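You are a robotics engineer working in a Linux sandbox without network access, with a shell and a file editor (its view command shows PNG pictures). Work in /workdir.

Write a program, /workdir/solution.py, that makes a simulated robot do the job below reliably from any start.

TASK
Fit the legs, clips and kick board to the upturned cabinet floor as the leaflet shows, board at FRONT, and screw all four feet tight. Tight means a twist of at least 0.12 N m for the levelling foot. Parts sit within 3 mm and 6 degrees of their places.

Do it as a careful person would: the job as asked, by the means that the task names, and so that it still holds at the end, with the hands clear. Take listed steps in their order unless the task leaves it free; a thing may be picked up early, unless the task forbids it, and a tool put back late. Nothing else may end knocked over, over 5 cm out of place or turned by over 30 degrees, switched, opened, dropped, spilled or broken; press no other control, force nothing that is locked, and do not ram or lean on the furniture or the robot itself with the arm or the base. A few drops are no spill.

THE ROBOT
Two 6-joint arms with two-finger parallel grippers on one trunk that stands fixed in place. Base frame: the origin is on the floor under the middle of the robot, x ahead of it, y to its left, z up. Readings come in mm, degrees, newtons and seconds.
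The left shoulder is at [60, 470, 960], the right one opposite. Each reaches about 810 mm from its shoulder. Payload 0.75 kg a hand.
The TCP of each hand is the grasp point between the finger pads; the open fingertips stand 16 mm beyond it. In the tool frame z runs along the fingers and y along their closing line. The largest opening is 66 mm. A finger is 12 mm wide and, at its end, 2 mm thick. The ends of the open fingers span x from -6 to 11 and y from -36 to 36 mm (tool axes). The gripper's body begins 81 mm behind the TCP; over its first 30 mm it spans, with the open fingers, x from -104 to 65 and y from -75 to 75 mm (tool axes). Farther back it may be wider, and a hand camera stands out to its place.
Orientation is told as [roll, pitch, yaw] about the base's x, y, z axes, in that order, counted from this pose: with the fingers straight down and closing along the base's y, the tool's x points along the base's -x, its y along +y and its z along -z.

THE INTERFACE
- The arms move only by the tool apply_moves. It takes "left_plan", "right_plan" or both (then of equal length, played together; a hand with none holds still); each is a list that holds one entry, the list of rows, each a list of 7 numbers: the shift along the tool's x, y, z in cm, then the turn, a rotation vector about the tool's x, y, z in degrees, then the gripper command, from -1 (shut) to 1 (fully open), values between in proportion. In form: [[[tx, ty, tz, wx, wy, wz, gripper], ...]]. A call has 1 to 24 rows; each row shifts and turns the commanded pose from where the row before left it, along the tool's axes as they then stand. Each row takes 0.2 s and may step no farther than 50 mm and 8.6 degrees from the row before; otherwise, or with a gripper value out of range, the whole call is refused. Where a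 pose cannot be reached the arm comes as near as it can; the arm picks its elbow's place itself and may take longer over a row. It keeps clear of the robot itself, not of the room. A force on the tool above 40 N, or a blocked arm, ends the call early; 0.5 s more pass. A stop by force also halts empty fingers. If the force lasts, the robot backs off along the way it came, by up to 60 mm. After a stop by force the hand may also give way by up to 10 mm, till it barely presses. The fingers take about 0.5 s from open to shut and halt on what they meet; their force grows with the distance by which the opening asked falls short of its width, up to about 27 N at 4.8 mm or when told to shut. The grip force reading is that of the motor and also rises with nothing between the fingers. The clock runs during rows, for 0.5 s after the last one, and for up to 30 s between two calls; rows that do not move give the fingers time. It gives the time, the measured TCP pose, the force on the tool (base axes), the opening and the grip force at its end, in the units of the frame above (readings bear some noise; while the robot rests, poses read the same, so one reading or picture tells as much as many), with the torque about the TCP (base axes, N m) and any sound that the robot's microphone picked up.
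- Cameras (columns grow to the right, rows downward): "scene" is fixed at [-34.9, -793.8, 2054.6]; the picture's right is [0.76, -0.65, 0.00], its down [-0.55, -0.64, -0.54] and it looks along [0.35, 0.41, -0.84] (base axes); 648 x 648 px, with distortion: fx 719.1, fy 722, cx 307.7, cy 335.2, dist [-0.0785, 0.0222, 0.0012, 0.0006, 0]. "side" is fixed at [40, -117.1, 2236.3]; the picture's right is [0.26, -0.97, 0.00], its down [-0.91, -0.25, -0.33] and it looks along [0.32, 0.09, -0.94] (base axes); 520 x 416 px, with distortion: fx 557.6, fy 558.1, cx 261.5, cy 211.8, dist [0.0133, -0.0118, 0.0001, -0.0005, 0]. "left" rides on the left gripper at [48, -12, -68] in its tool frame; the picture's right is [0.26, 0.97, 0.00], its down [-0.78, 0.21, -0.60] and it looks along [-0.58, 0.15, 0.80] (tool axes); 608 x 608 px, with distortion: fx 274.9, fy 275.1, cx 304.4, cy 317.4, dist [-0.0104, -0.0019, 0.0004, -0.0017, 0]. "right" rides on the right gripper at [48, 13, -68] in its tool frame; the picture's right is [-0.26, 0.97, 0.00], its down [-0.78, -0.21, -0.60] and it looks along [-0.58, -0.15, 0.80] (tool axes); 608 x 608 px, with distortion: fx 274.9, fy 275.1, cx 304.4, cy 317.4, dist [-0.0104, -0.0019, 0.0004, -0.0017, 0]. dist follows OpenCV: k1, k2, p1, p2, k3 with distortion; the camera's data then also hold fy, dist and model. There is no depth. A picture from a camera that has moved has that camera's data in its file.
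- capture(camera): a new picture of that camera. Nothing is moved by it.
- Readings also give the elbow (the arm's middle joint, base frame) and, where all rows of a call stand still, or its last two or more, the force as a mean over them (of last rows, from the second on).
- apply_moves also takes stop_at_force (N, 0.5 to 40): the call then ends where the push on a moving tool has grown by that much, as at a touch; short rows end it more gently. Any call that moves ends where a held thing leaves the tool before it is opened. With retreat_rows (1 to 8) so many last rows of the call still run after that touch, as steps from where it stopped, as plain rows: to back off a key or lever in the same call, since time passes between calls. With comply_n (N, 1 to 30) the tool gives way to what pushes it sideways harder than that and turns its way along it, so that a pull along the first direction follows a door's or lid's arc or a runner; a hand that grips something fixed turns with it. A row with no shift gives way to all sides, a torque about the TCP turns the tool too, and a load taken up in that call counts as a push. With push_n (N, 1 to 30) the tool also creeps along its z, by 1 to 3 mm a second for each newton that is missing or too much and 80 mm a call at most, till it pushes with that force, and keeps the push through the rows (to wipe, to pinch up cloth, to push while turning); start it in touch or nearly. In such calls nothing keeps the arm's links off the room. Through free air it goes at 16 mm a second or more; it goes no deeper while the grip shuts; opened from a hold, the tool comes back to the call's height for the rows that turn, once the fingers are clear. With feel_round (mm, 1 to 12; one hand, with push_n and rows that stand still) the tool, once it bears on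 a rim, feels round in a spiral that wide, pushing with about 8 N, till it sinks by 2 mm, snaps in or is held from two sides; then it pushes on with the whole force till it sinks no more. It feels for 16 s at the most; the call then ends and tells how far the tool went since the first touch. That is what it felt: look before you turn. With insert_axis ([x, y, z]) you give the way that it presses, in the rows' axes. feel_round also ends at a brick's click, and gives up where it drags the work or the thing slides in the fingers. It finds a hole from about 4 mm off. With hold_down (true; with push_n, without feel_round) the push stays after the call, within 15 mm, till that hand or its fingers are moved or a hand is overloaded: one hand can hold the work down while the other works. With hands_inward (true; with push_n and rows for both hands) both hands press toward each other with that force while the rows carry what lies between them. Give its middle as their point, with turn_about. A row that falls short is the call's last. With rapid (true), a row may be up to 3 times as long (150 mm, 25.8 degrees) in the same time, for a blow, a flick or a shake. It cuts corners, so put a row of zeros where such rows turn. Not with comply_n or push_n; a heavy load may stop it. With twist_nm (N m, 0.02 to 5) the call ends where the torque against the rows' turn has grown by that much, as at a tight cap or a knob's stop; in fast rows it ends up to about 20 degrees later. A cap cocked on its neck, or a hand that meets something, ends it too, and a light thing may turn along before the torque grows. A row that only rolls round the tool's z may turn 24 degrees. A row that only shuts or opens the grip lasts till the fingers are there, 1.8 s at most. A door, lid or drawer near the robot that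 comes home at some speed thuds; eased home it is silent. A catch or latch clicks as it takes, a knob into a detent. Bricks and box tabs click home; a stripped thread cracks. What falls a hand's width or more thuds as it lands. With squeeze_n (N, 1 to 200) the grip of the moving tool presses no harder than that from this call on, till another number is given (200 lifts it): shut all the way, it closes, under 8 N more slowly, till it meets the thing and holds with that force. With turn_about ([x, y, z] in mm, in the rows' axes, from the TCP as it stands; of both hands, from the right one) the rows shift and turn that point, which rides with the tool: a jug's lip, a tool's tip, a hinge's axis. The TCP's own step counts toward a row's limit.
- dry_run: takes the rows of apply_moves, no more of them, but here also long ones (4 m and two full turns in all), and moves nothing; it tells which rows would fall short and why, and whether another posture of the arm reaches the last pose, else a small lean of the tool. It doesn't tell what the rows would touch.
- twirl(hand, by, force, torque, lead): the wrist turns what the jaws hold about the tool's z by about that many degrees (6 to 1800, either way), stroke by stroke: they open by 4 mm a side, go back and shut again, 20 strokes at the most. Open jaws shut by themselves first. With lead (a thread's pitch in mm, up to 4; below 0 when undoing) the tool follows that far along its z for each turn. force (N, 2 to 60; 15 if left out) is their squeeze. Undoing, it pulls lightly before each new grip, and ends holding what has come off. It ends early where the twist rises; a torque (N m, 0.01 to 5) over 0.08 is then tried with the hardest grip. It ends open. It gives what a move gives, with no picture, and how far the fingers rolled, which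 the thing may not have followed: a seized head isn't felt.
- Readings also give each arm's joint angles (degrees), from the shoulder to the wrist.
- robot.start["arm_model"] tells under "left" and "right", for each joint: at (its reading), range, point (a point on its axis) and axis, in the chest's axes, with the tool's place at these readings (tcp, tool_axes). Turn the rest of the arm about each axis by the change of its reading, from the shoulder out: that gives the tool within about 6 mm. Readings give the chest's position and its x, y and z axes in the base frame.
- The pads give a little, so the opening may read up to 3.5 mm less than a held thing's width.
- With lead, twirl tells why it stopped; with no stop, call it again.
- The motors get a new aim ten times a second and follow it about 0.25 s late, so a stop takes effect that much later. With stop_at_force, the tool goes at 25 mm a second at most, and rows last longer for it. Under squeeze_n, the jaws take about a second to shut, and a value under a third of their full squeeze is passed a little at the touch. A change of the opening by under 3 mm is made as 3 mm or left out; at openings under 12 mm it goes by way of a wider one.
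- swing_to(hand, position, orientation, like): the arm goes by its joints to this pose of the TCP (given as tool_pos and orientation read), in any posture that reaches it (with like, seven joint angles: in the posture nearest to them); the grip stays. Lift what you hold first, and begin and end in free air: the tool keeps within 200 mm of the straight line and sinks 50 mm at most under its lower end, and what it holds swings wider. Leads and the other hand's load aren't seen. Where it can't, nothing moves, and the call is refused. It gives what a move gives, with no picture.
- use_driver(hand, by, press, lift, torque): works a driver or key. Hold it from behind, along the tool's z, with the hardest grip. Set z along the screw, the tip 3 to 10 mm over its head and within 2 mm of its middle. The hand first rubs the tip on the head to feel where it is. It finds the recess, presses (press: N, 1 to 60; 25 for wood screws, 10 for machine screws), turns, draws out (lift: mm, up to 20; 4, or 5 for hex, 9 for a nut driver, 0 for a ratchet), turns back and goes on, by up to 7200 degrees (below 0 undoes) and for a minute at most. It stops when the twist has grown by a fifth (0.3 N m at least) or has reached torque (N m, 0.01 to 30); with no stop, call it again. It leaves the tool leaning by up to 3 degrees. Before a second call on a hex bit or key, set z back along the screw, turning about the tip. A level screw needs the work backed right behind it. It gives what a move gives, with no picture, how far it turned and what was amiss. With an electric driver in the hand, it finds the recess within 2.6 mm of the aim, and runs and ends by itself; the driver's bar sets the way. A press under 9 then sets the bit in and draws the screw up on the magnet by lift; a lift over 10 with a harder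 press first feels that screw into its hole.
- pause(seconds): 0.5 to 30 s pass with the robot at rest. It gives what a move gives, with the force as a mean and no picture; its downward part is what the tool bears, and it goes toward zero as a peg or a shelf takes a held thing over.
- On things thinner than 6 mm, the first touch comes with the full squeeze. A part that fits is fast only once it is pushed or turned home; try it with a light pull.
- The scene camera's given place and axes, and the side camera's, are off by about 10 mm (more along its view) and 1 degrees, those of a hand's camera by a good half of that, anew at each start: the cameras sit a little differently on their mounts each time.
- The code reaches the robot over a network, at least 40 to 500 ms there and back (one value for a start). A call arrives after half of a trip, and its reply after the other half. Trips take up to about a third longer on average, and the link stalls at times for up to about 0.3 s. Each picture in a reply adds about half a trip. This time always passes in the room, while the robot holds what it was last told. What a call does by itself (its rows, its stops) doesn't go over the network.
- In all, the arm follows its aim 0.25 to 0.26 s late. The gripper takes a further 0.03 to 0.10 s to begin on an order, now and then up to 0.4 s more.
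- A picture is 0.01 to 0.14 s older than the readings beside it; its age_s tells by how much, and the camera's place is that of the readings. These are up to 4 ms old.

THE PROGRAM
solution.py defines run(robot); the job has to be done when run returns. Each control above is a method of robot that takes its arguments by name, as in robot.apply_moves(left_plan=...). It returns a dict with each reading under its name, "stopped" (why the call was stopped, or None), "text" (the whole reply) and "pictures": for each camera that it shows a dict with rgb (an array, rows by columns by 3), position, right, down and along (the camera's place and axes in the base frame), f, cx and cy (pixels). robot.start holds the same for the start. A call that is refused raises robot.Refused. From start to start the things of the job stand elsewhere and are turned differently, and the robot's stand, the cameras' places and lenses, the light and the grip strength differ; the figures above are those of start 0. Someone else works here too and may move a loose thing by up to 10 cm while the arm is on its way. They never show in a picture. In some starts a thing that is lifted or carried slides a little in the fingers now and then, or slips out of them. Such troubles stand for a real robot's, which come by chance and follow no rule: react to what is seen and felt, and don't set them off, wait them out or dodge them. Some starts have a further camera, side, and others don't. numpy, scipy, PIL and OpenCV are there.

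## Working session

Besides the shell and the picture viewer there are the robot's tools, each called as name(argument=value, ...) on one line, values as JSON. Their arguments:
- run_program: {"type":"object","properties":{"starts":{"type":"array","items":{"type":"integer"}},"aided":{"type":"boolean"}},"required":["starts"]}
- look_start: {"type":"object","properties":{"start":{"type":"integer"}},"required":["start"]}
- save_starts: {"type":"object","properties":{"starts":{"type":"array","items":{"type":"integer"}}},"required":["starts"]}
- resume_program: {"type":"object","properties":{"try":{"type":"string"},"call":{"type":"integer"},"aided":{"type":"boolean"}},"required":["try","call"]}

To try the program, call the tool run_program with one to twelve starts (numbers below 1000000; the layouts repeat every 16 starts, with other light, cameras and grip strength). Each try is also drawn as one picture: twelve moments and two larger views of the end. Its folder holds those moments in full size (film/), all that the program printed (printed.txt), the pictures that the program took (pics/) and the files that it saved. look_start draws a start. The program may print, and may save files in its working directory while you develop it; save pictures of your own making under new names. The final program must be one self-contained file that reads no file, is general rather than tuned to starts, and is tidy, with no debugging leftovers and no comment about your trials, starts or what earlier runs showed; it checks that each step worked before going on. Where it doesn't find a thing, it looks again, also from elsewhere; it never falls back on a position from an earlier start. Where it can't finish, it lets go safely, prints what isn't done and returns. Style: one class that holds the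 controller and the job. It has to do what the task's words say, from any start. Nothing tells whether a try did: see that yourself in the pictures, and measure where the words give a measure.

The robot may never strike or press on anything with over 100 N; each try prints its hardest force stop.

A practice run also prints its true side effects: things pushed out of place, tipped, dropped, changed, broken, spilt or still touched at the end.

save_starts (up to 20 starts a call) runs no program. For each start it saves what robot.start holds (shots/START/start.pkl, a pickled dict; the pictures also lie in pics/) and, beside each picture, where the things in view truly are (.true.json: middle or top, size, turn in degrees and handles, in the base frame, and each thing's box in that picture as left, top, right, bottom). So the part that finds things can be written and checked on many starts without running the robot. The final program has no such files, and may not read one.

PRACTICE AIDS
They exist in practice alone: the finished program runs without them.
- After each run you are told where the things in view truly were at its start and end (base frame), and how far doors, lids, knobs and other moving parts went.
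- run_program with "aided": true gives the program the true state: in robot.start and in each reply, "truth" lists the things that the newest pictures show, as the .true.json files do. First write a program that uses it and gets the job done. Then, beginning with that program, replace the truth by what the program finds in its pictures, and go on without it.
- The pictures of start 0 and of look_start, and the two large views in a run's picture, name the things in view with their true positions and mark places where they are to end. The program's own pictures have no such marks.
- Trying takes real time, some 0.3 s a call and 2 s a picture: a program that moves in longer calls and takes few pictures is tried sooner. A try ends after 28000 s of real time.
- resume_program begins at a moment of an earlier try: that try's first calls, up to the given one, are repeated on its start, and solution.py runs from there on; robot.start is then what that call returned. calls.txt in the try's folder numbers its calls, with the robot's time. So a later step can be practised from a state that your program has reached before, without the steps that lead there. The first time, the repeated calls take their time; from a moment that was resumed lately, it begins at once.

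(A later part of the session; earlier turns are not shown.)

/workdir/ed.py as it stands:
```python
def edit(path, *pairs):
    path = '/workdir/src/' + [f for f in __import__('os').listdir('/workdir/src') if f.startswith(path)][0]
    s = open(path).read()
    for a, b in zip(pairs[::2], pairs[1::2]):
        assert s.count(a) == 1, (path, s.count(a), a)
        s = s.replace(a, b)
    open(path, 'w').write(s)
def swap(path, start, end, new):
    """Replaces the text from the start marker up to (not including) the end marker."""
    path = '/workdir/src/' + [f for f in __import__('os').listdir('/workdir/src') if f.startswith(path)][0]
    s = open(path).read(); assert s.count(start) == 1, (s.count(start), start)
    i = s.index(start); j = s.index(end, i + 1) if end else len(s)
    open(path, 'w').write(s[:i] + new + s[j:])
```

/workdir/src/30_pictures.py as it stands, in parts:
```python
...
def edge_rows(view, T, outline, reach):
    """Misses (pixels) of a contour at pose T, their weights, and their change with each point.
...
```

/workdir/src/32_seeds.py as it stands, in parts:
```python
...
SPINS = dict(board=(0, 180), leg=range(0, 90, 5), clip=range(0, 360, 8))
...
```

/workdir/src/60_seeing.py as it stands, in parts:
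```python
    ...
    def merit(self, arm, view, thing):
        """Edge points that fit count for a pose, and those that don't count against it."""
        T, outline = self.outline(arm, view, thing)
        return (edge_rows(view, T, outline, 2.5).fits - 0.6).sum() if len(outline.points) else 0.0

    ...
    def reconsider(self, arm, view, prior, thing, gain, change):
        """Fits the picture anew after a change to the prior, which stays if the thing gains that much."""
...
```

```bash
cd /workdir && cat src/60_seeing*
```

```text
    # ------------------------------------------------------------ seeing

    def capture(self, arm):
        view = read_picture(self.robot.capture(camera=arm.side)['pictures'][arm.side])
        view.read, view.opening = view.told @ inv(arm.told_mount), self.width(arm)
        return view

    def camera(self, arm):
        return self.pose_of(arm) @ arm.mount

    def scene(self, arm, things=None):
        back = inv(self.camera(arm))
        return [(thing.kind, back @ self.pose_of(thing)) for thing in (self.things if things is None else things)]

    def outline(self, arm, view, thing):
        """The thing's pose in the camera and its visible edges."""
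        others = [other for other in self.things if other is not thing and (other.fitted or not other.doubt)]
        scene = self.scene(arm, [thing] + others) + [('table', inv(self.camera(arm)) @ pose((0, 0, TABLE_Z)))]
        return scene[0][1], contour(view, scene, 0)

    def correct(self, arm, view, chosen):
        """Moves all poses until the outlines of the chosen things fit, and notes how well they do."""
        size = len(self.covariance)
        change, spread, visible = np.zeros(size), self.covariance, []
        for thing in chosen:
            T, outline = self.outline(arm, view, thing)
            thing.points = 0
            if len(outline.points) < FEW_POINTS:
                continue
            J, E = twist_rows(edge_rows(view, T, outline, 1), T), self.errors_between(thing, arm)
            visible.append(Record(thing=thing, errors=E))
            S = E @ spread @ E.T
            if np.mean((J @ S * J).sum(1)) > 1.5 ** 2:
                step, support = align(view, T, outline, 2 * S)
                if support > 0.25:
                    A = 30 * J.T @ J / len(J)
                    gain = spread @ E.T @ np.linalg.solve(np.eye(6) + A @ S, A)
                    self.nudge(gain @ step)
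                    change, spread = change + gain @ step, spread - gain @ E @ spread
        for k, reach in enumerate((4, 4, 3, 2.5, 2.5, 2.5)):
            information, pull = np.zeros((size, size)), np.zeros(size)
            for item, (_, T) in zip(visible, self.scene(arm, [item.thing for item in visible])):
                if k % 3 == 0:
                    item.outline, item.thing.points = self.outline(arm, view, item.thing)[1], 0
                if len(item.outline.points) >= FEW_POINTS:
                    rows, E = edge_rows(view, T, item.outline, reach), item.errors
                    J = twist_rows(rows, T)
                    weighted = J.T * rows.weight * EDGE_WEIGHT
                    limit = np.linalg.inv(np.eye(6) + weighted @ J * SHAPE_SPREAD ** 2)
                    information += E.T @ limit @ weighted @ J @ E
                    pull -= E.T @ limit @ weighted @ rows.miss
                    item.thing.share, item.thing.points = rows.fits.mean(), len(J)
            spread = np.linalg.solve(np.eye(size) + self.covariance @ information, self.covariance)
            step = spread @ (pull + information @ change) - change
            self.nudge(step)
            change += step
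        self.covariance = (spread + spread.T) / 2

    def fit(self, arm, view):
        """Corrects the filter by a picture, leaving out the things that don't fit it."""
        before, chosen, poor = self.snapshot(), self.things, []
        while True:
            self.correct(arm, view, chosen)
            worse = [(thing, thing.share, thing.points) for thing in chosen if self.missed(thing)]
            if not worse:
                return
            chosen, poor = [thing for thing in chosen if self.seen(thing)], poor + worse
            self.restore(before)
            for thing in self.things:
                thing.points = 0
            for thing, share, points in poor:
                thing.share, thing.points = share, points

    def seen(self, thing):
        return thing.points > 0 and thing.share >= POOR_FIT

    def missed(self, thing):
        return thing.points > 0 and thing.share < POOR_FIT

    def merit(self, arm, view, thing):
        """Edge points that fit count for a pose, and those that don't count against it."""
        T, outline = self.outline(arm, view, thing)
        return (edge_rows(view, T, outline, 2.5).fits - 0.6).sum() if len(outline.points) else 0.0

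    def best_turn(self, arm, view, thing):
        """Adds up, look by look, how well a part's edges fit at each turn about its own axis;
        gives the turn at which they fit clearly better, else 0."""
        start, angles, votes = thing.local, SPINS[thing.kind], thing.votes
        for k, angle in enumerate(angles):
            thing.local = start @ upright((0, 0, 0), angle)
            votes[k] += self.merit(arm, view, thing)
        thing.local = start
        votes[:] = np.maximum(votes - votes.max(), -15)
        return wrapped(angles[np.argmax(votes)], PARTS[thing.kind].period) if votes[0] < -2 else 0

    def floor(self):
        """The height of the table or the panel at each cell of the grid."""
        height = np.full(GRID.shape[:2], TABLE_Z)
        for panel in self.all_of('panel'):
            local = apply(inv(self.pose_of(panel)), np.dstack([GRID, height]))
            height[(np.abs(local[..., :2]) < BOUNDS['panel'].high[:2]).all(2)] += PANEL_TOP
        return height

    def try_seed(self, arm, view, kind, T):
        """Adds a thing near pose T if its outline fits the picture there; a first board has a rest."""
        before, board, fallen = self.snapshot(), kind == 'board', self.may_have_fallen(kind, T[:2, 3])
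        thing = self.new_thing(kind, inv(self.pose_of(arm)) @ T, (3, 7 if board else 3, 3, 5, 5, 4), arm)
        self.loosen(thing, (0, 0, 25, 0, 0, 0), facing(T[:3, 3], self.camera(arm)[:3, 3]))
        self.loosen(thing, np.multiply((3, 3, 0, 0, 0, 8), not stands(T)))
        self.reparent(thing, None)
        self.lay(thing, T, 6 if board else 0.05)
        new = [thing]
        if board and not self.all_of('rest'):
            new.append(self.new_thing('rest', pose((0, 0, -REST_HEIGHT)), (1, 2, 0.1, 0, 0, 0.5), thing))
            self.reparent(new[1], None)
            self.constrain(new[1], lambda U: [U[2, 3] - TABLE_Z], [0.1])
        prior = self.snapshot()
        self.correct(arm, view, new)
        turn = kind in SPINS and thing.points and thing.share > 0.25 and self.best_turn(arm, view, thing)
        if turn:
            turn += yaw_of(inv(T) @ thing.local)
            self.restore(prior)
            self.turn(thing, turn)
            self.correct(arm, view, new)
        for _ in range(2 * (fallen and thing.share > 0.3)):
            flat, merit = self.snapshot(), self.merit(arm, view, thing)
            self.loosen(thing, LEANING)
            self.correct(arm, view, [thing])
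            if self.merit(arm, view, thing) < merit + 0.15 * max(thing.points, 60):
                self.restore(flat)
                break
        log('    seed', kind, T[:2, 3], thing.share, thing.points)
        found = self.pose_of(thing)
        needed = GOOD_FIT + 0.1 * sum(np.linalg.norm(found[:3, 3] - other[:3, 3]) < 20
                                      and found[:3, 2] @ other[:3, 2] > 0.8 for other in self.disproved)
        if thing.points >= 50 and thing.share > needed and (kind != 'foot' or self.like_foot(arm, view, thing)):
            thing.trust = thing.share
            return thing
        self.restore(before)

    def rating(self, arm, view, kind, T):
        """How well such a thing would fit the picture near pose T."""
        before = self.snapshot()
        thing = self.may_stand(kind, T) and self.try_seed(arm, view, kind, T)
        self.restore(before)
        return (thing.share - 0.6) * thing.points if thing else 0

    def like_foot(self, arm, view, foot):
        """A foot's top is plain, but for the hollow that shows when it stands on its head."""
        T = self.pose_of(foot)
        top = np.vstack([ring(radius, [FOOT_HEIGHT * stands(T)], radius // 2 + 3) for radius in (3, 10, 17)])
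        return abs(T[2, 2]) < 0.7 or is_plain(view, apply(inv(self.camera(arm)) @ T, top)) == stands(T)

    def map_table(self, view, camera):
        """Notes where the table shows; gives how much each pixel looks like each material."""
        likeness = likenesses(view, camera)
        self.bare |= on_grid(view, camera, likeness['table'], TABLE_Z, 0) > 0.7
        return likeness

    def find(self, arm, view, kinds):
        """Looks for more things of these kinds; each takes the place of one that was missed."""
        likeness = self.map_table(view, self.camera(arm))
        for kind in kinds:
            poses = list(self.candidates(arm, view, likeness, kind))
            if not all(map(stands, poses)):
                poses.sort(key=lambda T: -self.rating(arm, view, kind, T))
            for T in poses:
                if sum(thing.doubt == 0 for thing in self.all_of(kind)) >= COUNTS[kind] + (COUNTS[kind] > 1):
                    break
                thing = self.may_stand(kind, T) and self.try_seed(arm, view, kind, T)
                if thing:
                    self.welcome(thing)

    def suggested(self, arm, view, likeness, kind, stance):
        """The poses in this stance at which the colours suggest one more such thing."""
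        known = [thing for thing in self.things if thing.doubt == 0 and (thing.kind != 'panel' or kind == 'board')]
        leaflets = [('leaflet', T @ LEAFLET) for _, T in self.scene(arm, self.all_of('panel'))]
        mask = covered(view, self.scene(arm, known) + leaflets) & (kind != 'panel')
        masked = {material: np.where(mask, UNSEEN, image) for material, image in likeness.items()}
        floor = np.full(GRID.shape[:2], TABLE_Z) if kind in ('panel', 'board') else self.floor()
        return seeds(view, self.camera(arm), masked, kind, floor, stance)[:COUNTS[kind] + 2]

    def candidates(self, arm, view, likeness, kind):
        """Poses at which to try such a thing: standing, and after a setback also at its empty seats
        and fallen near where one was lost."""
        for T in self.suggested(arm, view, likeness, kind, np.eye(4)):
            yield raised(T, REST_HEIGHT * (kind == 'board'))
        for step in self.steps:
            if step.failures and step.kind == kind and step.thing is None and self.all_of('panel'):
                for place in map(tipped, (0, 12, 24)) if kind == 'board' else [step.place]:
                    yield self.pose_of(self.panel) @ place
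        for stance in FALLEN[kind].poses if kind in FALLEN and self.may_have_fallen(kind, self.lost_at) else ():
            for T in self.suggested(arm, view, likeness, kind, stance):
                if self.may_have_fallen(kind, T[:2, 3]):
                    yield T
                    yield T @ inv(stance) @ upright((0, 0, 0), 180) @ stance

    def may_have_fallen(self, kind, place):
        return (kind in PARTS and kind in self.lacking() and any(step.failures for step in self.steps)
                and np.linalg.norm(place - self.lost_at) < 400)

    def may_stand(self, kind, T):
        """Whether a thing can be there: not inside another one, and over the table, whose far
        part may be lost in glare."""
        middle = apply(T, [(0, 0, 30 if T[2, 3] > TABLE_Z + PANEL_TOP + 2 and stands(T) else 12)])
        inside = [gaps(thing.kind, self.pose_of(thing), middle)[0] < 8 for thing in self.things
                  if thing.doubt == 0 and thing.kind != 'rest' and (thing.kind == kind or not thing.fitted)]
        margin = max(cv2.pointPolygonTest(self.table(), (middle[0, 0] - back, middle[0, 1]), True) for back in (0, 150))
        return kind == 'panel' or (margin > -10 or kind == 'clip') and not any(inside)

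    def welcome(self, thing):
        """Lets a newly found thing replace the nearest one of its kind that was missed."""
        T = self.pose_of(thing)
        rivals = sorted(((np.linalg.norm(self.pose_of(other)[:2, 3] - T[:2, 3]), k, other)
                         for k, other in enumerate(self.all_of(thing.kind)) if other.doubt and not other.fitted))
        if rivals and (rivals[0][0] < 30 or len(self.all_of(thing.kind)) > COUNTS[thing.kind]):
            for child in self.things:
                if child.parent is rivals[0][2]:
                    child.parent = thing
            self.forget(rivals[0][2])

    def reconsider(self, arm, view, prior, thing, gain, change):
        """Fits the picture anew after a change to the prior, which stays if the thing gains that much."""
        unchanged, merit = self.snapshot(), self.merit(arm, view, thing)
        self.restore(prior)
        change()
        changed = self.snapshot()
        self.fit(arm, view)
        log('    again', thing.kind, gain, merit, self.merit(arm, view, thing), thing.share)
        if self.seen(thing) and thing.share > 0.55 and self.merit(arm, view, thing) > merit + gain:
            return changed
        self.restore(unchanged)
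        return prior

    def possible_moves(self, arm, thing):
        """How the thing may have moved, each after the share of fitting points below which that is
        tried and the share that it must gain."""
        loosen, sag = partial(self.loosen, thing), partial(self.sag, thing)
        if thing is arm.held:
            return [(0.85, 0.1, partial(sag, 0)), (0.55, 0.3, partial(loosen, SLID, self.pose_of(arm))),
                    (0.55, 0.3, partial(sag, 20)), (0.55, 0.3, partial(sag, 40))]
        moves, board = [], thing.kind == 'board'
        if board and thing.parent and thing.parent.kind == 'panel' and self.near_seat(thing):
            if not thing.fitted and all(step.thing for step in self.clip_steps):
                moves.append((np.inf, -0.1, partial(self.pin, thing)))
            moves += [(0.55, 0.2, partial(self.tip, thing, angle)) for angle in (3, 10, 18, 26)]
        if not thing.fitted:
            moves.append((0.8 if board else GOOD_FIT, 0.15, partial(loosen, PUSHED)))
            if thing.kind in PARTS and any(step.failures for step in self.steps):
                moves.append((0.55, 0.3, partial(loosen, LEANING)))
            if board and thing.parent:
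                moves.append((0.8, 0.1, partial(self.turn, thing, 180)))
        return moves

    def study(self, arm, view, search=()):
        """Takes in a picture: follows the things that moved a little and looks for those that are gone."""
        self.moved_to(arm, view.read)
        hide_fingers(view, arm.mount, view.opening)
        loose = [thing for thing in self.things if not thing.fitted]
        for thing in loose:
            self.loosen(thing, *((HELD, self.pose_of(arm)) if thing is arm.held else (AT_REST,)))
        prior = self.snapshot()
        self.fit(arm, view)
        for thing in self.things:
            sure = dict(board=thing.parent, clip=thing is arm.held or thing.share > 0.85).get(thing.kind)
            if thing.kind in SPINS and thing.points and not (sure or thing.fitted):
                turn = self.best_turn(arm, view, thing)
                if turn:
                    prior = self.reconsider(arm, view, prior, thing, -1, partial(self.turn, thing, turn))
            for share, gain, move in self.possible_moves(arm, thing):
                if thing.points >= 30 and thing.share < share:
                    prior = self.reconsider(arm, view, prior, thing, gain * max(thing.points, 45), move)
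        for thing in self.things:
            if self.seen(thing):
                thing.doubt = 0
                thing.trust += min(thing.points / 200, 0.4) * (thing.share - thing.trust)
            elif thing.points >= 40 and np.linalg.norm(self.scene(arm, [thing])[0][1][:3, 3]) < 330:
                thing.doubt, self.lost_at = thing.doubt + 1, self.pose_of(thing)[:2, 3]
        gone = {thing.kind for thing in loose if thing.doubt and thing.points and thing is not arm.held}
        kinds = [kind for kind in COUNTS if kind in gone or kind in search]
        if kinds:
            self.find(arm, view, kinds)
        for thing in loose:
            if thing.doubt > 3 and thing.kind in PARTS and thing is not arm.held:
                self.forget(thing)
        view.slopes.clear()

    def look(self, arm, search=(), at_panel=False):
        """Takes in a new picture. No plan holds if the panel has moved far, or is missed where it matters."""
        before = apply(self.pose_of(self.panel), HULLS['panel'])
        self.study(arm, self.capture(arm), search)
        moved = np.abs(apply(self.pose_of(self.panel), HULLS['panel']) - before).max()
        if moved > 15 or at_panel and self.panel.doubt:
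            raise Setback('the panel is not where it was')
```

```bash
cd /workdir && cat > /tmp/e.py <<'EOF'
from ed import *
edit('60', '''    def merit(self, arm, view, thing):
        """Edge points that fit count for a pose, and those that don't count against it."""
        T, outline = self.outline(arm, view, thing)
        return (edge_rows(view, T, outline, 2.5).fits - 0.6).sum() if len(outline.points) else 0.0
''', '''    def merit(self, arm, view, thing, chance=0.6):
        """Edge points that fit count for a pose, and those that don't count against it."""
        T, outline = self.outline(arm, view, thing)
        return (edge_rows(view, T, outline, 2.5).fits - chance).sum() if len(outline.points) else 0.0
''', '''        start, angles, votes = thing.local, SPINS[thing.kind], thing.votes
''', '''        start, angles, votes = thing.local, SPINS[thing.kind], thing.votes
        chance, memory = (0.3, 50) if thing.kind == 'board' else (0.6, 15)
''', '''            votes[k] += self.merit(arm, view, thing)
''', '''            votes[k] += self.merit(arm, view, thing, chance)
''', '''np.maximum(votes - votes.max(), -15)''', '''np.maximum(votes - votes.max(), -memory)''',
'''                    prior = self.reconsider(arm, view, prior, thing, gain * max(thing.points, 45), move)
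''', '''                    points = max(thing.points, 100 if thing.kind == 'board' else 45)
                    prior = self.reconsider(arm, view, prior, thing, gain * points, move)
''')
EOF
PYTHONPATH=/workdir python3 /tmp/e.py; cat par.sh; cat dev/s12.py; cat dev/s18.py; cat dev/s19.py; cat build.sh final.sh
```

```text
#!/bin/bash
export OMP_NUM_THREADS=1 OPENBLAS_NUM_THREADS=1
s=$1; shift; a=(); b=(); i=0; for x in "$@"; do if (( i++ % 2 )); then b+=($x); else a+=($x); fi; done
python3 $s "${a[@]}" > /tmp/a.txt 2>&1 & python3 $s "${b[@]}" > /tmp/b.txt 2>&1; wait; cat /tmp/a.txt /tmp/b.txt
"""board inspections replayed with the present source: estimate against the truth (old estimate in brackets)"""
exec(open('/workdir/dev/off.py').read())
import re
SHIFT=float(os.environ.get('SHIFT',0))
for run in sys.argv[1:]:
    try: lines=open(run+'/debug.txt').read().split('\n')
    except FileNotFoundError: continue
    if any('resumed' in l for l in lines): continue
    L=pickle.load(open(run+'/log.pkl','rb')); ns=[]; on=False
    for l in lines:
        if ' inspect ' in l: on=True
        elif on and '  look' in l: ns.append(int(l.split()[2])); on=False
        elif 'SETBACK' in l or 'CHECKPOINT' in l: ns=[]
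        elif 'offset front board' in l and len(ns)>=2:
            old=l[l.rindex('['):]; ns=ns[-2:]; f=None; sh=[]
            try:
                for n in ns:
                    g,arm,view=before_look(run,n)
                    if f is None:
                        f=g
                        if SHIFT:
                            for t in [s.thing for s in f.steps if s.kind in ('clip','board')]:
                                if t.kind=='board': t.local=pose((0,SHIFT,0))@t.local
                            f.pin=lambda b,f=f: (b.__setattr__('local',pose((0,-SHIFT,0))@b.local),Fitter.pin(f,b),b.__setattr__('local',pose((0,SHIFT,0))@b.local))
                    arm=f.arms[arm.side=='right']; f.study(arm,view,view.search); b=f.board_step.thing; sh.append(f'{b.share:.2f}/{b.points}')
            except Exception as e: print(run,ns,'ERR',repr(e)); ns=[]; continue
            tt=true_things(view.truth or []); P=[T for k,T,_ in tt if k=='panel']; B=[(T,tl) for k,T,tl in tt if k=='board']
            e=f.offset(f.board_step,b)[1]
            t=(inv(f.board_step.place)@inv(P[0])@B[0][0])[:3,3] if P and B else np.full(3,np.nan)
            if P: t[1]-=111*np.radians(wrapped(yaw_of(P[0])-yaw_of(f.pose_of(f.panel))))
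            print(run[-13:],ns[0],'true %5.1f %5.1f %4.1f'%tuple(t),'new',' '.join('%5.1f'%v for v in e),' '.join(sh),'old',old,flush=True); ns=[]
"""the survey's looks replayed with the present source: the board against the truth"""
exec(open('/workdir/dev/off.py').read())
for run in sys.argv[1:]:
    try: lines=open(run+'/debug.txt').read().split('\n')
    except FileNotFoundError: continue
    if any('resumed' in l for l in lines): continue
    f=None; first=None
    for n in looks(run)[:8]:
        g,arm,view=before_look(run,n)
        if f is None: f=g
        a=f.arms[arm.side=='right']; a.mount=arm.mount
        f.study(a,view,f.lacking() or ['clip'])
        if first is None and f.all_of('board'): first=n
    tt=start_truth(int(run.split('start')[1])); B=[T for k,T,_ in tt if k=='board'][0]; P=[T for k,T,_ in tt if k=='panel'][0]
    out=[(untwist(inv(inv(P)@B)@inv(f.pose_of(f.panel))@f.pose_of(b))[[0,1,5]].round(0),round(b.trust,2),b.doubt) for b in f.all_of('board')] if f.all_of('panel') else 'no panel'
    print(run[5:],first,out,'rests',len(f.all_of('rest')),flush=True)
"""accepted moves of the board before it is first grasped, and how far they moved it"""
exec(open('/workdir/dev/off.py').read())
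for run in sys.argv[1:]:
    try: lines=open(run+'/debug.txt').read().split('\n')
    except FileNotFoundError: continue
    if any('resumed' in l for l in lines): continue
    hit=None; ns=looks(run)
    for l in lines:
        if 'held front board' in l or 'held_front_board' in l or 'bo' in l and 'H:' in l.split('bo')[-1][:4]: break
        if 'again board' in l:
            g,a,b,s=map(float,l.split()[-4:])
            if s>0.55 and b>a+g: hit=(g,a,b,s)
        elif '  look' in l and hit:
            n=int(l.split()[2]); m=min(k for k in ns if k>n); Ts=[]
            for k in (n,m):
                f=Fitter.__new__(Fitter); f.__dict__.update(pickle.load(gzip.open(f'{run}/st/{k:04d}.pkl.gz'))[0])
                Ts+=[inv(f.pose_of(f.panel))@f.pose_of(f.all_of('board')[0])] if f.all_of('panel') and f.all_of('board') else []
            tt=start_truth(int(run.split('start')[1])); B=inv([T for k,T,_ in tt if k=='panel'][0])@[T for k,T,_ in tt if k=='board'][0]
            print(run[5:],n,hit,[w for w in l.split() if w.startswith('bo')],*[(inv(B)@T)[:2,3].round(0).tolist()+[round(yaw_of(inv(B)@T))] for T in Ts]); hit=None
#!/bin/bash
# build.sh            -> the final program;   build.sh dev/a.py dev/b.py -> with development files appended
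cd /workdir; cat src/*.py "$@" > solution.py; python3 -m py_compile solution.py && wc -l solution.py
#!/bin/bash
# final.sh -> the final program, without the development calls
cd /workdir; cat src/*.py | grep -vE '^\s*(log|checkpoint)\(' > solution.py; python3 -m py_compile solution.py && wc -l solution.py
awk 'length>120 {print FNR": "length}' solution.py; grep -nE '(^|[^.a-z_])(log|checkpoint|open|pickle|truth)\b' solution.py
```

```bash
cd /workdir && cat src/80_handling*
```

```text
    # ------------------------------------------------------------ finding the parts

    def park(self, arm):
        if not arm.parked:
            self.travel(arm, hand_pose((260, 450 * arm.outward, 1040), 0, 0))
            arm.parked = True

    def use(self, arm):
        for other in self.arms:
            if other is not arm:
                self.park(other)

    def view_from(self, arm, position, heading, tilt):
        self.use(arm)
        self.travel(arm, hand_pose(np.multiply(position, (1, arm.outward, 1)), heading * arm.outward, tilt),
                    None if arm.held else FULL_OPENING)
        return self.capture(arm)

    def lacking(self):
        return [kind for kind, count in COUNTS.items()
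                if sum(thing.fitted or not thing.doubt for thing in self.all_of(kind)) < count]

    def survey(self):
        """Finds where each hand's camera truly sits, and what is on the table."""
        for arm in self.arms:
            self.take_over(arm)
        studied = []
        for arm in self.arms:
            self.set_fingers(arm, FULL_OPENING)
            first = self.capture(arm)
            views = [self.view_from(arm, *place) for place in SURVEY]
            arm.mount = calibrate_mount(views + [first], arm.told_mount)
            log('mount', arm.side, untwist(inv(arm.told_mount) @ arm.mount))
            for view in views:
                self.study(arm, view, self.lacking() or ['clip'])
                studied.append((arm, arm.q, view))
            self.moved_to(arm, self.read_pose(arm.side))
        self.bare[:] = 0
        for arm, q, view in studied:
            self.map_table(view, self.true_tool(arm, q) @ arm.mount)
        self.search(COUNTS)
        self.surveyed = True
        checkpoint(self, 'surveyed')

    def search(self, needed):
        """Looks for lacking parts around where one was last missed, and everywhere for a needed one."""
        def remoteness(arm, place):
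            in_view = np.multiply(place[0][:2], (1, arm.outward)) + (30, 0)
            return np.linalg.norm(in_view - self.lost_at) + 60 * arm.parked

        places = sorted(((arm, place) for arm in self.arms for place in SEARCH), key=lambda pair: remoteness(*pair))
        fresh, self.sought_at = self.lost_at is not self.sought_at, self.lost_at
        for k, (arm, place) in enumerate(places):
            if not set(self.lacking()) & set(COUNTS if fresh and k < 4 else needed):
                return
            log('search', self.lacking())
            self.study(arm, self.view_from(arm, *place), self.lacking())

    # ------------------------------------------------------------ handling the parts

    def approach(self, arm, thing, grip):
        """Looks at the thing from above its grip; False if it isn't as the plan took it to be."""
        part, planned = PARTS[thing.kind], self.pose_of(thing)
        self.use(arm)
        self.travel(arm, raised(planned @ grip, part.hover, slant(planned)), part.opening)
        self.look(arm, ('leg', 'foot', 'clip'))
        sure = thing.trust > GOOD_FIT if thing.kind == 'board' else max(thing.share, thing.trust) > 0.56
        if not (self.knows(thing) and self.seen(thing) and sure):
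            self.forget(thing)
            self.disproved.append(planned)
            raise Setback(f'a {thing.kind} is not where it was')
        change, tool = untwist(inv(planned) @ self.pose_of(thing)), self.pose_of(thing) @ grip
        room = self.room(arm, tool[None], part.opening, self.obstacles(thing)).min()
        log('   approach', change, room)
        return np.linalg.norm(change[:3]) < 12 and np.linalg.norm(change[3:]) < 8 and room > 1.5

    def grasp(self, arm, thing, grip):
        """Takes hold of the thing from above its grip."""
        part, seen = PARTS[thing.kind], self.pose_of(thing)
        self.settle(arm, raised(seen @ grip, part.hover, slant(seen)), 2.5, 8, 2)
        self.sink(arm, raised(seen @ grip, 5, slant(seen)), slant(seen))
        self.look(arm)
        if self.missed(thing) or not self.knows(thing):
            raise Setback(f'a {thing.kind} is not between the fingers')
        if thing.kind == 'leg':
            grip = upright((0, 0, 0), yaw_of(inv(self.pose_of(thing)) @ seen)) @ grip
        self.settle(arm, self.pose_of(thing) @ grip, 1.0, 1.5)
        self.set_fingers(arm, 0, squeeze_n=200)
        log('   width', self.width(arm), self.reading[arm.side + '_grasp_force'])
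        if not part.widths[0] < self.width(arm) < part.widths[1]:
            self.forget(thing)
            raise Setback(f'the fingers did not close on a {thing.kind}')
        self.reparent(thing, arm)
        self.loosen(thing, (0.4, 2, 0.4, 1, 1, 1), self.pose_of(arm))
        ends = [(0, y, grip[2, 3]) for y in ((-40, 40) if thing.kind == 'board' else [0])]
        self.constrain(thing, lambda T: apply(T, ends)[:, 1], [0.4] * len(ends))
        arm.held, thing.fitted = thing, False

    def lift(self, arm):
        self.rise(arm, 12)
        self.look(arm)

    def tool_at(self, arm, place, height):
        """The tool's pose at which the thing in the hand is this high over a place on the panel."""
        return raised(self.pose_of(self.panel) @ place, height) @ inv(arm.held.local)

    def carry(self, arm, place, height):
        """Brings the thing in the hand over a place, with a first look from above all that stands there."""
        self.check_reach(arm, self.tool_at(arm, place, 0))
        clear = max(height, 120 - place[2, 3])
        self.travel(arm, self.tool_at(arm, place, clear))
        if arm.held.kind == 'leg':
            self.loosen(arm.held, SPUN, self.pose_of(arm.held))
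        self.look(arm, at_panel=True)
        if clear > height:
            self.shift(arm, self.tool_at(arm, place, height))
            self.look(arm, at_panel=True)

    def release(self, arm, height=30):
        thing = arm.held
        self.relax(arm)
        self.reparent(thing, self.panel)
        arm.held = None
        self.set_fingers(arm, PARTS[thing.kind].opening)
        self.loosen(thing, (0.7, 0.7, 1, 2, 2, 1.5))
        self.loosen(self.panel, (0.5, 0.5, 0, 0, 0, 0.2))
        self.rise(arm, height)

    def land(self, arm, place, push, slack):
        """Pushes the thing in the hand home and lets go; it may stop short if it sank in the fingers."""
        for force in (push, 2 * push + 3):
            left = self.press(arm, self.tool_at(arm, place, 0), force)
            if left < 2.5:
                break
        for turn in filter(None, np.multiply(PARTS[arm.held.kind].wiggle, (1, -1, 2, -2))):
            if left > slack:
                left = self.press(arm, self.tool_at(arm, place @ upright((0, 0, 0), turn), 0), push)
        if left > slack:
            raise Setback(f'a {arm.held.kind} does not come down')
        self.loosen(arm.held, (0, 0, max(left, 0), 0, 0, 0))
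        self.release(arm)

    def set_down(self, arm, spot):
        """Stands the thing in the hand at a spot that is given on the panel."""
        thing = arm.held
        self.carry(arm, spot, 20)
        self.settle(arm, self.tool_at(arm, spot, 8), 2, 4)
        self.land(arm, spot, 1, 16)
        self.lay(thing, spot)
        if apply(spot, HULLS[thing.kind])[:, 2].min() < PANEL_TOP / 2:
            self.reparent(thing, None)
        self.look(arm)

    def put_aside(self, arm):
        """Stands the thing in the hand at a good spot nearby; if the grip doesn't allow that, lays it down."""
        def remoteness(spot):
            return np.linalg.norm(spot[:3, 3] - here) / 60 + 15 * (not stands(spot))

        here = self.pose_of(arm.held)[:3, 3]
        if self.panel.doubt:
            self.rise(arm, max(0, TABLE_Z + 150 - here[2]))
            self.search(['panel'])
            self.use(arm)
        panel, best = self.pose_of(self.panel), Record(cost=np.inf)
        seats = [(step.kind, panel @ step.place) for step in self.steps]
        for spot in sorted(self.spots(arm.held), key=remoteness):
            if remoteness(spot) < best.cost and self.is_free(arm.held, spot, seats):
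                place, cost = self.best_like(arm, inv(panel) @ spot)
                if cost + remoteness(spot) < best.cost:
                    best = Record(cost=cost + remoteness(spot), place=place)
        if best.cost == np.inf:
            raise Setback(f'there is no room for a {arm.held.kind}')
        self.set_down(arm, best.place)

    def offset(self, step, thing):
        """The step's place, turned as the thing is where that doesn't show, and the thing's twist from it."""
        T, period = inv(self.pose_of(self.panel)) @ self.pose_of(thing), PARTS[step.kind].period
        place = step.place @ upright((0, 0, 0), period * round(yaw_of(T) / period) * (period < 360))
        return place, untwist(inv(place) @ T)

    def threaded(self, step, thing):
        """Whether the thing is past all that it may catch on, if not quite in the step's place."""
        point, error = PIVOT * (step.kind == 'board'), twist(self.offset(step, thing)[1])
        return np.abs(apply(error, point) - point).max() < 7 and stands(self.pose_of(thing))

    def near_seat(self, board):
        return np.linalg.norm(self.offset(self.board_step, board)[1][:2]) < 20

    def choose(self, step):
        """The loose part that is easiest to bring to the step's place, with its first carry."""
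        def rank(thing):
            T = self.pose_of(thing)
            here, there = self.family_costs(thing, T), self.family_costs(thing, goal)
            effort = min((here + there).min(), here.min() + min(there.min(), 100) + 2 * DETOUR)
            return gaps(thing.kind, T, goal[None, :3, 3])[0] > 30, stands(T), effort

        goal = self.pose_of(self.panel) @ step.place
        known = sorted(self.all_of(step.kind), key=lambda thing: (not thing.fitted, thing.doubt, -thing.trust))
        loose = [thing for thing in known[:COUNTS[step.kind]] if not (thing.fitted or thing.doubt)]
        for thing in sorted(loose, key=rank):
            plan = self.plan_route(thing, goal, step.tried)
            if plan.cost < np.inf:
                return thing, plan
        raise Setback(f'no {step.kind} can be brought to its place')

    def fetch(self, step):
        """Gets a part into a hand that can put it in; gives that arm and the pose to bring it to."""
        for _ in range(8):
            thing, plan = self.choose(step)
            log('plan', step.name, self.pose_of(thing)[:3, 3], plan.arm.side, plan.cost, 'tilt', np.degrees(np.arccos(-plan.grip[2, 2])), 'z', plan.grip[2, 3], None if plan.spot is None else untwist(inv(self.pose_of(self.panel)) @ plan.spot))
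            place = step.place if plan.spot is None else inv(self.pose_of(self.panel)) @ plan.spot
            if self.approach(plan.arm, thing, plan.grip):
                self.grasp(plan.arm, thing, plan.grip)
                if plan.spot is None and self.threaded(step, thing):
                    return plan.arm, self.offset(step, thing)[0]
                self.lift(plan.arm)
                place, cost = self.best_like(plan.arm, place)
                log('   like', cost)
                if cost == np.inf:
                    self.put_aside(plan.arm)
                elif plan.spot is None:
                    step.tried.append(plan.hold)
                    return plan.arm, place
                else:
                    self.set_down(plan.arm, place)
        raise Setback(f'no {step.kind} came to hand')

    def lower(self, arm, place, top, ahead):
        """Lowers the thing in the hand past a height at which it may catch, that far toward FRONT
        from its place; gives the place, turned as it went in."""
        part, angle = PARTS[arm.held.kind], 0.5 if arm.held.kind == 'board' else 1
        for k, (x, y, turn) in enumerate(retry for retry in RETRIES if part.wiggle or not retry[2]):
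            aim = pose((1.7 * x - ahead, 1.7 * y, 0)) @ place @ upright((0, 0, 0), part.wiggle * turn)
            if k and arm.held.kind == 'leg':
                self.carry(arm, aim, top + 20)
            self.shift(arm, self.tool_at(arm, aim, top + 7), 10)
            self.look(arm, at_panel=True)
            self.settle(arm, self.tool_at(arm, aim, top + 5), 0.6 + ahead / 4, 2.5, angle)
            if any(self.press(arm, self.tool_at(arm, aim, max(top - 10, 2)), push) < 4 for push in (1, 6)):
                return place @ upright((0, 0, 0), part.wiggle * turn)
            self.relax(arm)
            self.loosen(self.panel, (0.5, 0.5, 0, 0, 0, 0.2))
            self.loosen(arm.held, (0.3, 0.1, 0.3, 0.3, 1, 0.3), self.pose_of(arm))
            self.loosen(arm.held, (0, 0, 1.5, 0, 0, 0))
        raise Setback(f'a {arm.held.kind} does not go in')

    def in_place(self, step, thing):
        """Whether the thing was last seen in the step's place; if so, it counts as fitted there."""
        if not self.knows(thing) or thing.doubt:
            return False
        if thing.parent is not self.panel:
            self.reparent(thing, self.panel)
        (place, error), (*sideways, upward, angle) = self.offset(step, thing), PARTS[step.kind].limits
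        log('   offset', step.name, error, thing.share, thing.points)
        turned = np.linalg.norm(error[3:5] if step.kind in ('leg', 'foot') else error[3:])
        aside = np.linalg.norm(error[:2] / np.add(sideways, 0.1 * step.failures))
        pinned = step.kind == 'clip' and self.board_step.thing is not None
        thing.fitted = aside < 1 and error[2] < upward and turned < angle + 6 * pinned
        if thing.fitted:
            self.constrain(thing, lambda T: untwist(inv(place) @ T), SEATED[step.kind])
        return thing.fitted

    def inspect(self):
        """Takes a fresh look at the clips and the board, and opens again the steps whose parts are
        out of place; once a foot is on, the clips are held fast by it."""
        footed = any(step.thing for step in self.steps if step.kind == 'foot')
        steps = [step for step in self.steps
                 if step.thing and (step.kind == 'board' or step.kind == 'clip' and not footed)]
        for step in steps:
            step.thing.fitted = False
        for step in self.steps:
            if step.thing and step.kind in DISTURBED:
                self.loosen(step.thing, DISTURBED[step.kind])
        for clip in [step for step in self.clip_steps if step.thing]:
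            things = [clip.thing] + [step.thing for step in steps if step.kind == 'board']
            plan = self.plan_view(apply(self.pose_of(self.panel) @ clip.place, (-EYE, 0, 14)), things)
            if plan.cost == np.inf:
                raise Setback(f'no hand can look at the {clip.name}')
            log('inspect', plan.arm.side, plan.cost)
            self.use(plan.arm)
            self.travel(plan.arm, plan.tool, FULL_OPENING)
            self.look(plan.arm, at_panel=True)
        for step in steps:
            if not self.in_place(step, step.thing):
                step.thing, step.done, step.failures = None, False, step.failures + step.done

    def eyes_off(self):
        """By how much the eyes of both clips lie off their places."""
        return np.mean([apply(step.thing.local, (-EYE, 0, 0)) - apply(step.place, (-EYE, 0, 0))
                        for step in self.clip_steps], 0) * (1, 1, 0)

    def put_in(self, step):
        arm, place = self.fetch(step)
        thing, part = arm.held, PARTS[step.kind]
        checkpoint(self, 'held ' + step.name)
        if not self.threaded(step, thing):
            aim = pose(self.eyes_off()) @ place if step.kind == 'board' else place
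            self.carry(arm, aim, part.catches[0][0] + 20)
            for catch in part.catches:
                aim = self.lower(arm, aim, *catch)
            place = place if step.kind == 'board' else aim
        elif step.kind == 'board':
            self.guide(arm, self.tool_at(arm, place, 2))
        if self.miss(arm, self.tool_at(arm, place, 0))[1] > 14:
            self.sink(arm, self.tool_at(arm, place, 8))
        self.land(arm, place, part.push, part.slack)
        if step.kind == 'board':
            step.thing = thing
            self.inspect()
        else:
            self.loosen(thing, (0, 0, 4 if step.kind == 'foot' else 1, 0, 0, 0))
            self.look(arm, at_panel=True)
            step.thing = thing if self.in_place(step, thing) else None
        if step.thing is None:
            raise Setback(f'the {step.name} does not sit right')

    def screw(self, step):
        """Turns a foot down in strokes until it is seen to be down and has stopped the hand twice."""
        foot, plan = step.thing, self.plan_strokes(step.thing)
        if plan.cost == np.inf:
            raise Setback(f'no hand can turn the {step.name}')
        arm, axis = plan.arm, step.place[:2, 3]
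        log('strokes', arm.side, plan.cost, plan.first, plan.span, 'tilt', np.degrees(np.arccos(-plan.grip[2, 2])))

        def tool(turned, lead=0.0):
            middle = apply(self.pose_of(self.panel), (*axis, foot.local[2, 3] - lead * turned / 360))
            return upright(middle, plan.first - turned) @ plan.grip

        def stroke(start, end, pace, lead=0.0):
            return [self.joints_for(arm, tool(angle, lead))
                    for angle in np.linspace(start, end, int(abs(end - start) / pace) + 2)[1:]]

        self.use(arm)
        self.travel(arm, raised(tool(0), 30), FULL_OPENING)
        self.look(arm)
        self.settle(arm, raised(tool(0), 30), 2.5, 8, 2)
        self.sink(arm, raised(tool(0), 3))
        self.look(arm)
        turned, idle, stops = 0, 0, 0
        while turned < 2200 and foot.doubt < 2:
            last = stops or foot.local[2, 3] < FOOT_END + 0.8 + PITCH * plan.span / 360
            self.settle(arm, tool(0), 1.5, 1.8, 3)
            self.set_fingers(arm, 0, 5, squeeze_n=TIGHTENING if last else RUNNING)
            log('   width', self.width(arm), self.reading[arm.side + '_grasp_force'])
            if abs(self.width(arm) - 50) > 5:
                break
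            path = stroke(0, min(plan.span, 44) if stops else plan.span, 4 if last else 7, PITCH)
            stopped = 'torque grew' in self.bear_on(arm, path, 1.5 if last else 2.5, twist_nm=TIGHT)
            angle = -wrapped(yaw_of(self.pose_of(arm) @ inv(tool(0))))
            log('   stroke', angle, np.array(self.miss(arm, tool(angle))), self.width(arm), self.reading[arm.side + '_force'], self.reading[arm.side + '_ft_torque'])
            foot.local = raised(foot.local, -np.clip(foot.local[2, 3] - FOOT_END, 0, PITCH * angle / 360))
            self.follow(arm, stroke(angle, 0, 8)[:-1] + self.dip(arm, tool(0), tool(0)), FULL_OPENING)
            self.trim(arm, tool(0))
            self.loosen(foot, (0.1, 0.1, 0.6, 0.7, 0.7, 0), self.pose_of(self.panel) @ pose((*axis, SOCKET_TOP)))
            self.constrain(foot, lambda T: (*(T[:2, 3] - axis), *T[2, :2]), (2, 2, 0.04, 0.04))
            self.loosen(self.panel, (0.4, 0.4, 0, 0, 0, 0.3))
            self.look(arm)
            if self.board_step.thing.local[2, 2] < 0.99:
                self.rise(arm, 30)
                self.inspect()
                raise Setback('the board has tipped')
            down = foot.local[2, 3] < FOOT_END + 1.2
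            turned, idle, stops = turned + max(angle, 50), (idle + angle) * down, (stops + stopped) * down
            log('   foot', turned, foot.local[:3, 3], lean_of(foot.local), foot.share, stops, idle)
            if down and (stops > 1 or idle > 540) and np.linalg.norm(foot.local[:2, 3] - axis) < 4:
                self.rise(arm, 30)
                return
        raise Setback(f'the {step.name} does not come tight')

    # ------------------------------------------------------------ the job

    def free(self, arm):
        """Empties a hand after a setback and lifts it clear; a part that is nearly in its place stays there."""
        if arm.held and any(self.threaded(step, arm.held) for step in self.steps if step.kind == arm.held.kind):
            self.release(arm)
        elif arm.held:
            self.put_aside(arm)
        elif not arm.parked:
            self.set_fingers(arm, max(arm.opening, min(self.width(arm) + 20, FULL_OPENING)))
            self.rise(arm, max(0, TABLE_Z + 150 - self.pose_of(arm)[2, 3]))

    def let_down(self, arm):
        """Lowers what is still in the hand until it bears on something, and lets go."""
        if arm.held:
            lowest = apply(self.pose_of(arm.held), HULLS[arm.held.kind])[:, 2].min()
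            with suppress(Setback):
                self.sink(arm, raised(self.pose_of(arm), TABLE_Z - lowest))
            self.release(arm)

    def clear_board(self):
        """Takes the board out of its place, where it would be in the way of the parts below it."""
        step = self.board_step
        for board in self.all_of('board'):
            if self.near_seat(board):
                step.thing, step.done, board.fitted = None, False, False
                plan = self.plan_route(board, self.pose_of(board))
                if plan.cost == np.inf or not self.approach(plan.arm, board, plan.grip):
                    raise Setback('the board cannot be taken out')
                self.grasp(plan.arm, board, plan.grip)
                self.lift(plan.arm)
                self.put_aside(plan.arm)
                self.inspect()

    def do(self, step):
        if not self.surveyed:
            self.survey()
        for arm in self.arms if step.failures else ():
            self.free(arm)
        self.search(('panel', step.kind) if step.failures else ['panel'])
        if not self.all_of('panel'):
            raise Setback('the panel is not found')
        if step.kind == 'clip':
            self.clear_board()
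        if step.thing is None or not step.thing.fitted:
            self.put_in(step)
            checkpoint(self, step.name)
        if step.kind == 'foot':
            self.screw(step)
            checkpoint(self, 'tight ' + step.name)
            if all(other.done or other is step for other in self.steps):
                self.inspect()
        step.done = True

    def assemble(self):
        """Takes the steps in the leaflet's order, and each one again after a setback."""
        while not all(step.done for step in self.steps):
            step = next(step for step in self.steps if not step.done)
            if step.failures > PATIENCE:
                raise Setback(f'too many setbacks with the {step.name}')
            try:
                self.do(step)
            except Setback as setback:
                step.failures += 1
                log('SETBACK', setback)
                print(f'Setback with the {step.name}: {setback}.')

    def work(self):
        """Does the job; however that ends, the hands are left empty and clear."""
        try:
            self.assemble()
        except Exception as reason:
            print(f'Gave up: {reason}.')
            for arm in self.arms:
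                for action in (self.free, self.let_down):
                    with suppress(Exception):
                        action(arm)
        for arm in self.arms:
            with suppress(Setback, self.robot.Refused):
                self.park(arm)
        undone = [step.name for step in self.steps if not step.done]
        print(f'Not done: {", ".join(undone)}.' if undone else 'All parts are in place and all feet are tight.')


def run(robot):
    Fitter(robot).work()
```

```bash
cd /workdir && time ./par.sh dev/s12.py runs/036_start1024 runs/033_start1005 runs/033_start1006 runs/036_start1019 runs/036_start1020 runs/036_start1021 2>&1 | tail -40
```

```text
036_start1024 304 true   4.1 -46.5  0.0 new  -1.0  -4.8  -2.0   4.0   2.1  -0.4 0.60/122 0.35/160 old [-1.05 -4.83 -2.07  3.94  2.05 -0.43] 0.35 160
036_start1024 329 true   1.2 -50.8  0.0 new  -0.5 -48.2   3.5   0.9  -1.8 179.7 0.65/116 0.89/128 old [ -0.64 -48.13   3.58   1.19   0.68  -0.3 ] 0.61 179
036_start1024 364 true   2.1  10.2  0.0 new   0.5  11.3   0.1   0.0   0.1 179.5 0.96/105 0.99/107 old [ 0.33 11.04  0.06 -0.06  0.04 -0.52] 0.75 165
036_start1024 400 true   2.4   0.2  0.0 new   1.0   0.7   0.1  -0.1   0.0 -179.9 0.94/113 0.85/123 old [ 1.    0.59 -0.08 -0.02  0.03 -0.  ] 0.74 163
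036_start1024 877 true   2.4   0.2  0.0 new   0.9   0.1  -0.1  -0.1  -0.0 -179.9 0.72/157 0.94/105 old [ 0.8   0.03 -0.08  0.    0.1   0.13] 0.66 170
033_start1006 362 true  -0.4  -1.0  0.0 new  -0.2  -1.5   0.1   0.0   0.0   0.3 0.79/234 0.86/188 old [-4.45  5.79  0.33 -1.03  2.63  0.29] 0.7 173
033_start1006 389 true  -1.4   0.1  0.0 new  -0.3  -1.5   0.0  -0.0   0.0   0.0 0.74/200 0.92/192 old [-2.    4.02  0.55 -1.32  0.85 -0.  ] 0.78 176
033_start1006 428 true   0.7 -13.2  0.0 new   1.7 -12.9  -1.7   1.0  -0.4   0.6 0.89/175 0.66/249 old [  1.65 -12.89  -1.68   1.01  -0.38   0.58] 0.66 249
033_start1006 471 true  -0.6  -3.0  0.0 new  -0.0  -3.5   0.0  -0.0   0.0  -0.0 0.76/177 0.85/124 old [-0.91 -1.1   1.17  0.24  0.58  0.04] 0.79 117
033_start1006 1009 true   0.7  -2.4  0.0 new   1.0  -3.7  -0.0  -0.0   0.0  -0.2 0.86/234 0.73/102 old [ 0.76 -3.15 -0.3  -0.04  0.22 -0.27] 0.95 97
033_start1006 1032 true  -1.2  -0.2  0.0 new  -0.5  -1.3  -0.0   0.0   0.1  -0.0 0.79/232 0.83/120 old [-4.84  7.26 -0.52 -0.84  2.68  0.06] 0.52 103
036_start1020 264 true  -1.5  -1.5  0.0 new  -0.2  -0.5   0.1  -0.0  -0.0   0.0 0.96/137 0.89/166 old [-0.17 -0.48  0.07 -0.01 -0.01  0.03] 0.89 166
036_start1020 709 true  -0.6  -0.5  0.0 new   0.5  -1.2   0.0  -0.0   0.0  -0.2 0.95/170 0.85/172 old [ 0.52 -1.17  0.04 -0.    0.03 -0.2 ] 0.85 172
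033_start1005 383 true   0.8  -6.4  0.0 new  -0.3  -6.7   0.2   0.0   0.1 -179.7 0.99/102 0.87/176 old [-2.64 -3.63 -5.32  1.98  2.31  0.68] 0.71 119
033_start1005 406 true  -0.4  -2.6  0.0 new  -0.6  -3.1   0.4  -0.5   0.1 179.4 1.00/100 0.86/181 old [ -0.59  -3.06   0.34  -0.47   0.07 179.4 ] 0.86 181
033_start1005 444 true  -1.1   0.1  0.0 new   0.1  -0.7   0.1   0.0   0.0  -0.0 0.97/151 0.96/126 old [ 0.03 -0.52  0.5   0.03 -0.09 -0.11] 0.96 125
033_start1005 853 true  -0.1   1.1  0.0 new   0.7  -0.9   0.0   0.0   0.1   0.3 0.94/151 0.98/126 old [ 0.71 -0.24  0.16  0.09  0.06  0.28] 0.94 126
036_start1019 292 true  -2.3  -2.3  0.0 new  -0.8  -1.4   0.1  -0.0   0.0  -0.2 0.90/166 0.79/132 old [-0.76 -1.34  0.07 -0.04 -0.   -0.18] 0.8 132
036_start1019 740 true  -1.2  -1.7  0.0 new  -0.6  -1.7  -0.0   0.0  -0.0  -0.3 0.97/156 0.85/125 old [-0.57 -1.74 -0.02  0.01 -0.   -0.33] 0.85 125
036_start1019 761 true  -1.1   0.2  0.0 new  -0.0   0.1  -0.0   0.0   0.0  -0.4 0.96/159 0.97/120 old [-0.04  0.1  -0.03  0.01  0.01 -0.38] 0.97 120
036_start1021 283 true  -3.1   0.8  0.0 new  -1.1  -1.4   0.0  -0.0   0.0   0.0 0.86/140 0.95/172 old [-1.01 -1.36  0.01 -0.03  0.01  0.01] 0.95 172
036_start1021 708 true  -1.1   0.8  0.0 new   0.1  -1.7  -0.0   0.0   0.0  -0.4 0.96/165 0.92/163 old [ 0.09 -1.74 -0.03  0.02  0.02 -0.43] 0.92 163
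036_start1021 732 true   0.8   3.8  0.0 new   1.5   2.2   0.0   0.0   0.1  -0.2 0.94/161 0.89/158 old [ 1.49  2.23  0.01  0.01  0.07 -0.16] 0.89 158
036_start1021 753 true  -0.1   1.8  0.0 new   0.4   0.4   0.0   0.0   0.0  -0.1 0.95/165 0.94/161 old [ 0.37  0.37  0.02  0.02  0.02 -0.1 ] 0.94 161
real	1m49.841s
user	2m46.876s
sys	0m0.873s
```

```bash
cd /workdir && ls -d runs/036* && sed -n 1,60p dev/off.py
```

```text
runs/036_start1002
runs/036_start1004
runs/036_start1005
runs/036_start1006
runs/036_start1011
runs/036_start1019
runs/036_start1020
runs/036_start1021
runs/036_start1022
runs/036_start1023
runs/036_start1024
runs/036_start1026
"""Offline helpers: load the program and a recorded run."""
import glob, pickle, sys, time, os
import numpy as np, cv2
sys.path.insert(0, '/workdir')
from mont import mont, gam, plot
for f in sorted(glob.glob('/workdir/src/*.py')): pass
exec(compile(''.join(open(f).read() for f in sorted(glob.glob('/workdir/src/*.py'))), 'src', 'exec'))
exec(open('/workdir/dev/draw.py').read())
np.set_printoptions(precision=2, suppress=True, linewidth=200)

def load(run):
    L = pickle.load(open(run + '/log.pkl', 'rb'))
    files = {c: sorted(glob.glob(run + f'/pics/*_{c}.png'), key=lambda f: int(os.path.basename(f).split('_')[0])) for c in ('left', 'right')}
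    for n, e in enumerate(L):
        for c, p in e.get('reply', {}).get('pictures', {}).items():
            if c in ('left', 'right'):
                p['file'] = files[c].pop(0); p['rgb'] = cv2.imread(p['file'])[..., ::-1].copy()
    return L

class Fake:
    class Refused(Exception): pass
    def __init__(s, L): s.L = L; s.start = L[0]['reply']; s.n = 0
    def __getattr__(s, name):
        def call(**k):
            s.n += 1; e = s.L[s.n]; assert e['name'] == name, (s.n, name, e['name'])
            if 'refused' in e: raise s.Refused(e['refused'])
            return e['reply']
        return call

def views_of(f, L):
    out = {a.side: [] for a in f.arms}
    for n, e in enumerate(L):
        if e['name'] == 'capture':
            arm = f.arms[e['args']['camera'] == 'right']; f.robot.n = n - 1
            v = f.capture(arm); v.n = n; out[arm.side].append(v)
        elif 'reply' in e: f.reading = e['reply']
    return out

def start_truth(n):
    import json
    T = {}
    for p in glob.glob(f'/workdir/shots/{n % 16}/pics/*.true.json'):
        for t in json.load(open(p))['things']: T[(t['name'], tuple(t['centre']))] = t
    tt = true_things(T.values()); tt.sort(key=lambda t: ['panel', 'board', 'rest', 'leg', 'foot', 'clip'].index(t[0]))
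    return tt

import gzip
def log(*a): print(*[round(float(x), 2) if isinstance(x, (float, np.floating)) else x for x in a]) if VERBOSE else None
VERBOSE = False
def looks(run): return sorted(int(os.path.basename(p)[:4]) for p in glob.glob(run + '/st/*.pkl.gz'))
_cache = {}
def before_look(run, n):
    """The fitter, arm and view as they were just before look n was studied."""
    if run not in _cache:
        L = pickle.load(open(run + '/log.pkl', 'rb')); first = 0
        m = [l for l in open(run + '/debug.txt') if 'resumed' in l]
        if m: first = int(m[0][1:m[0].index(']')])
        files = {c: sorted(glob.glob(run + f'/pics/*_{c}.png'), key=lambda f: int(os.path.basename(f).split('_')[0])) for c in ('left', 'right')}
        pics = {}
        for k in range(len(L) - 1, 0, -1):
```

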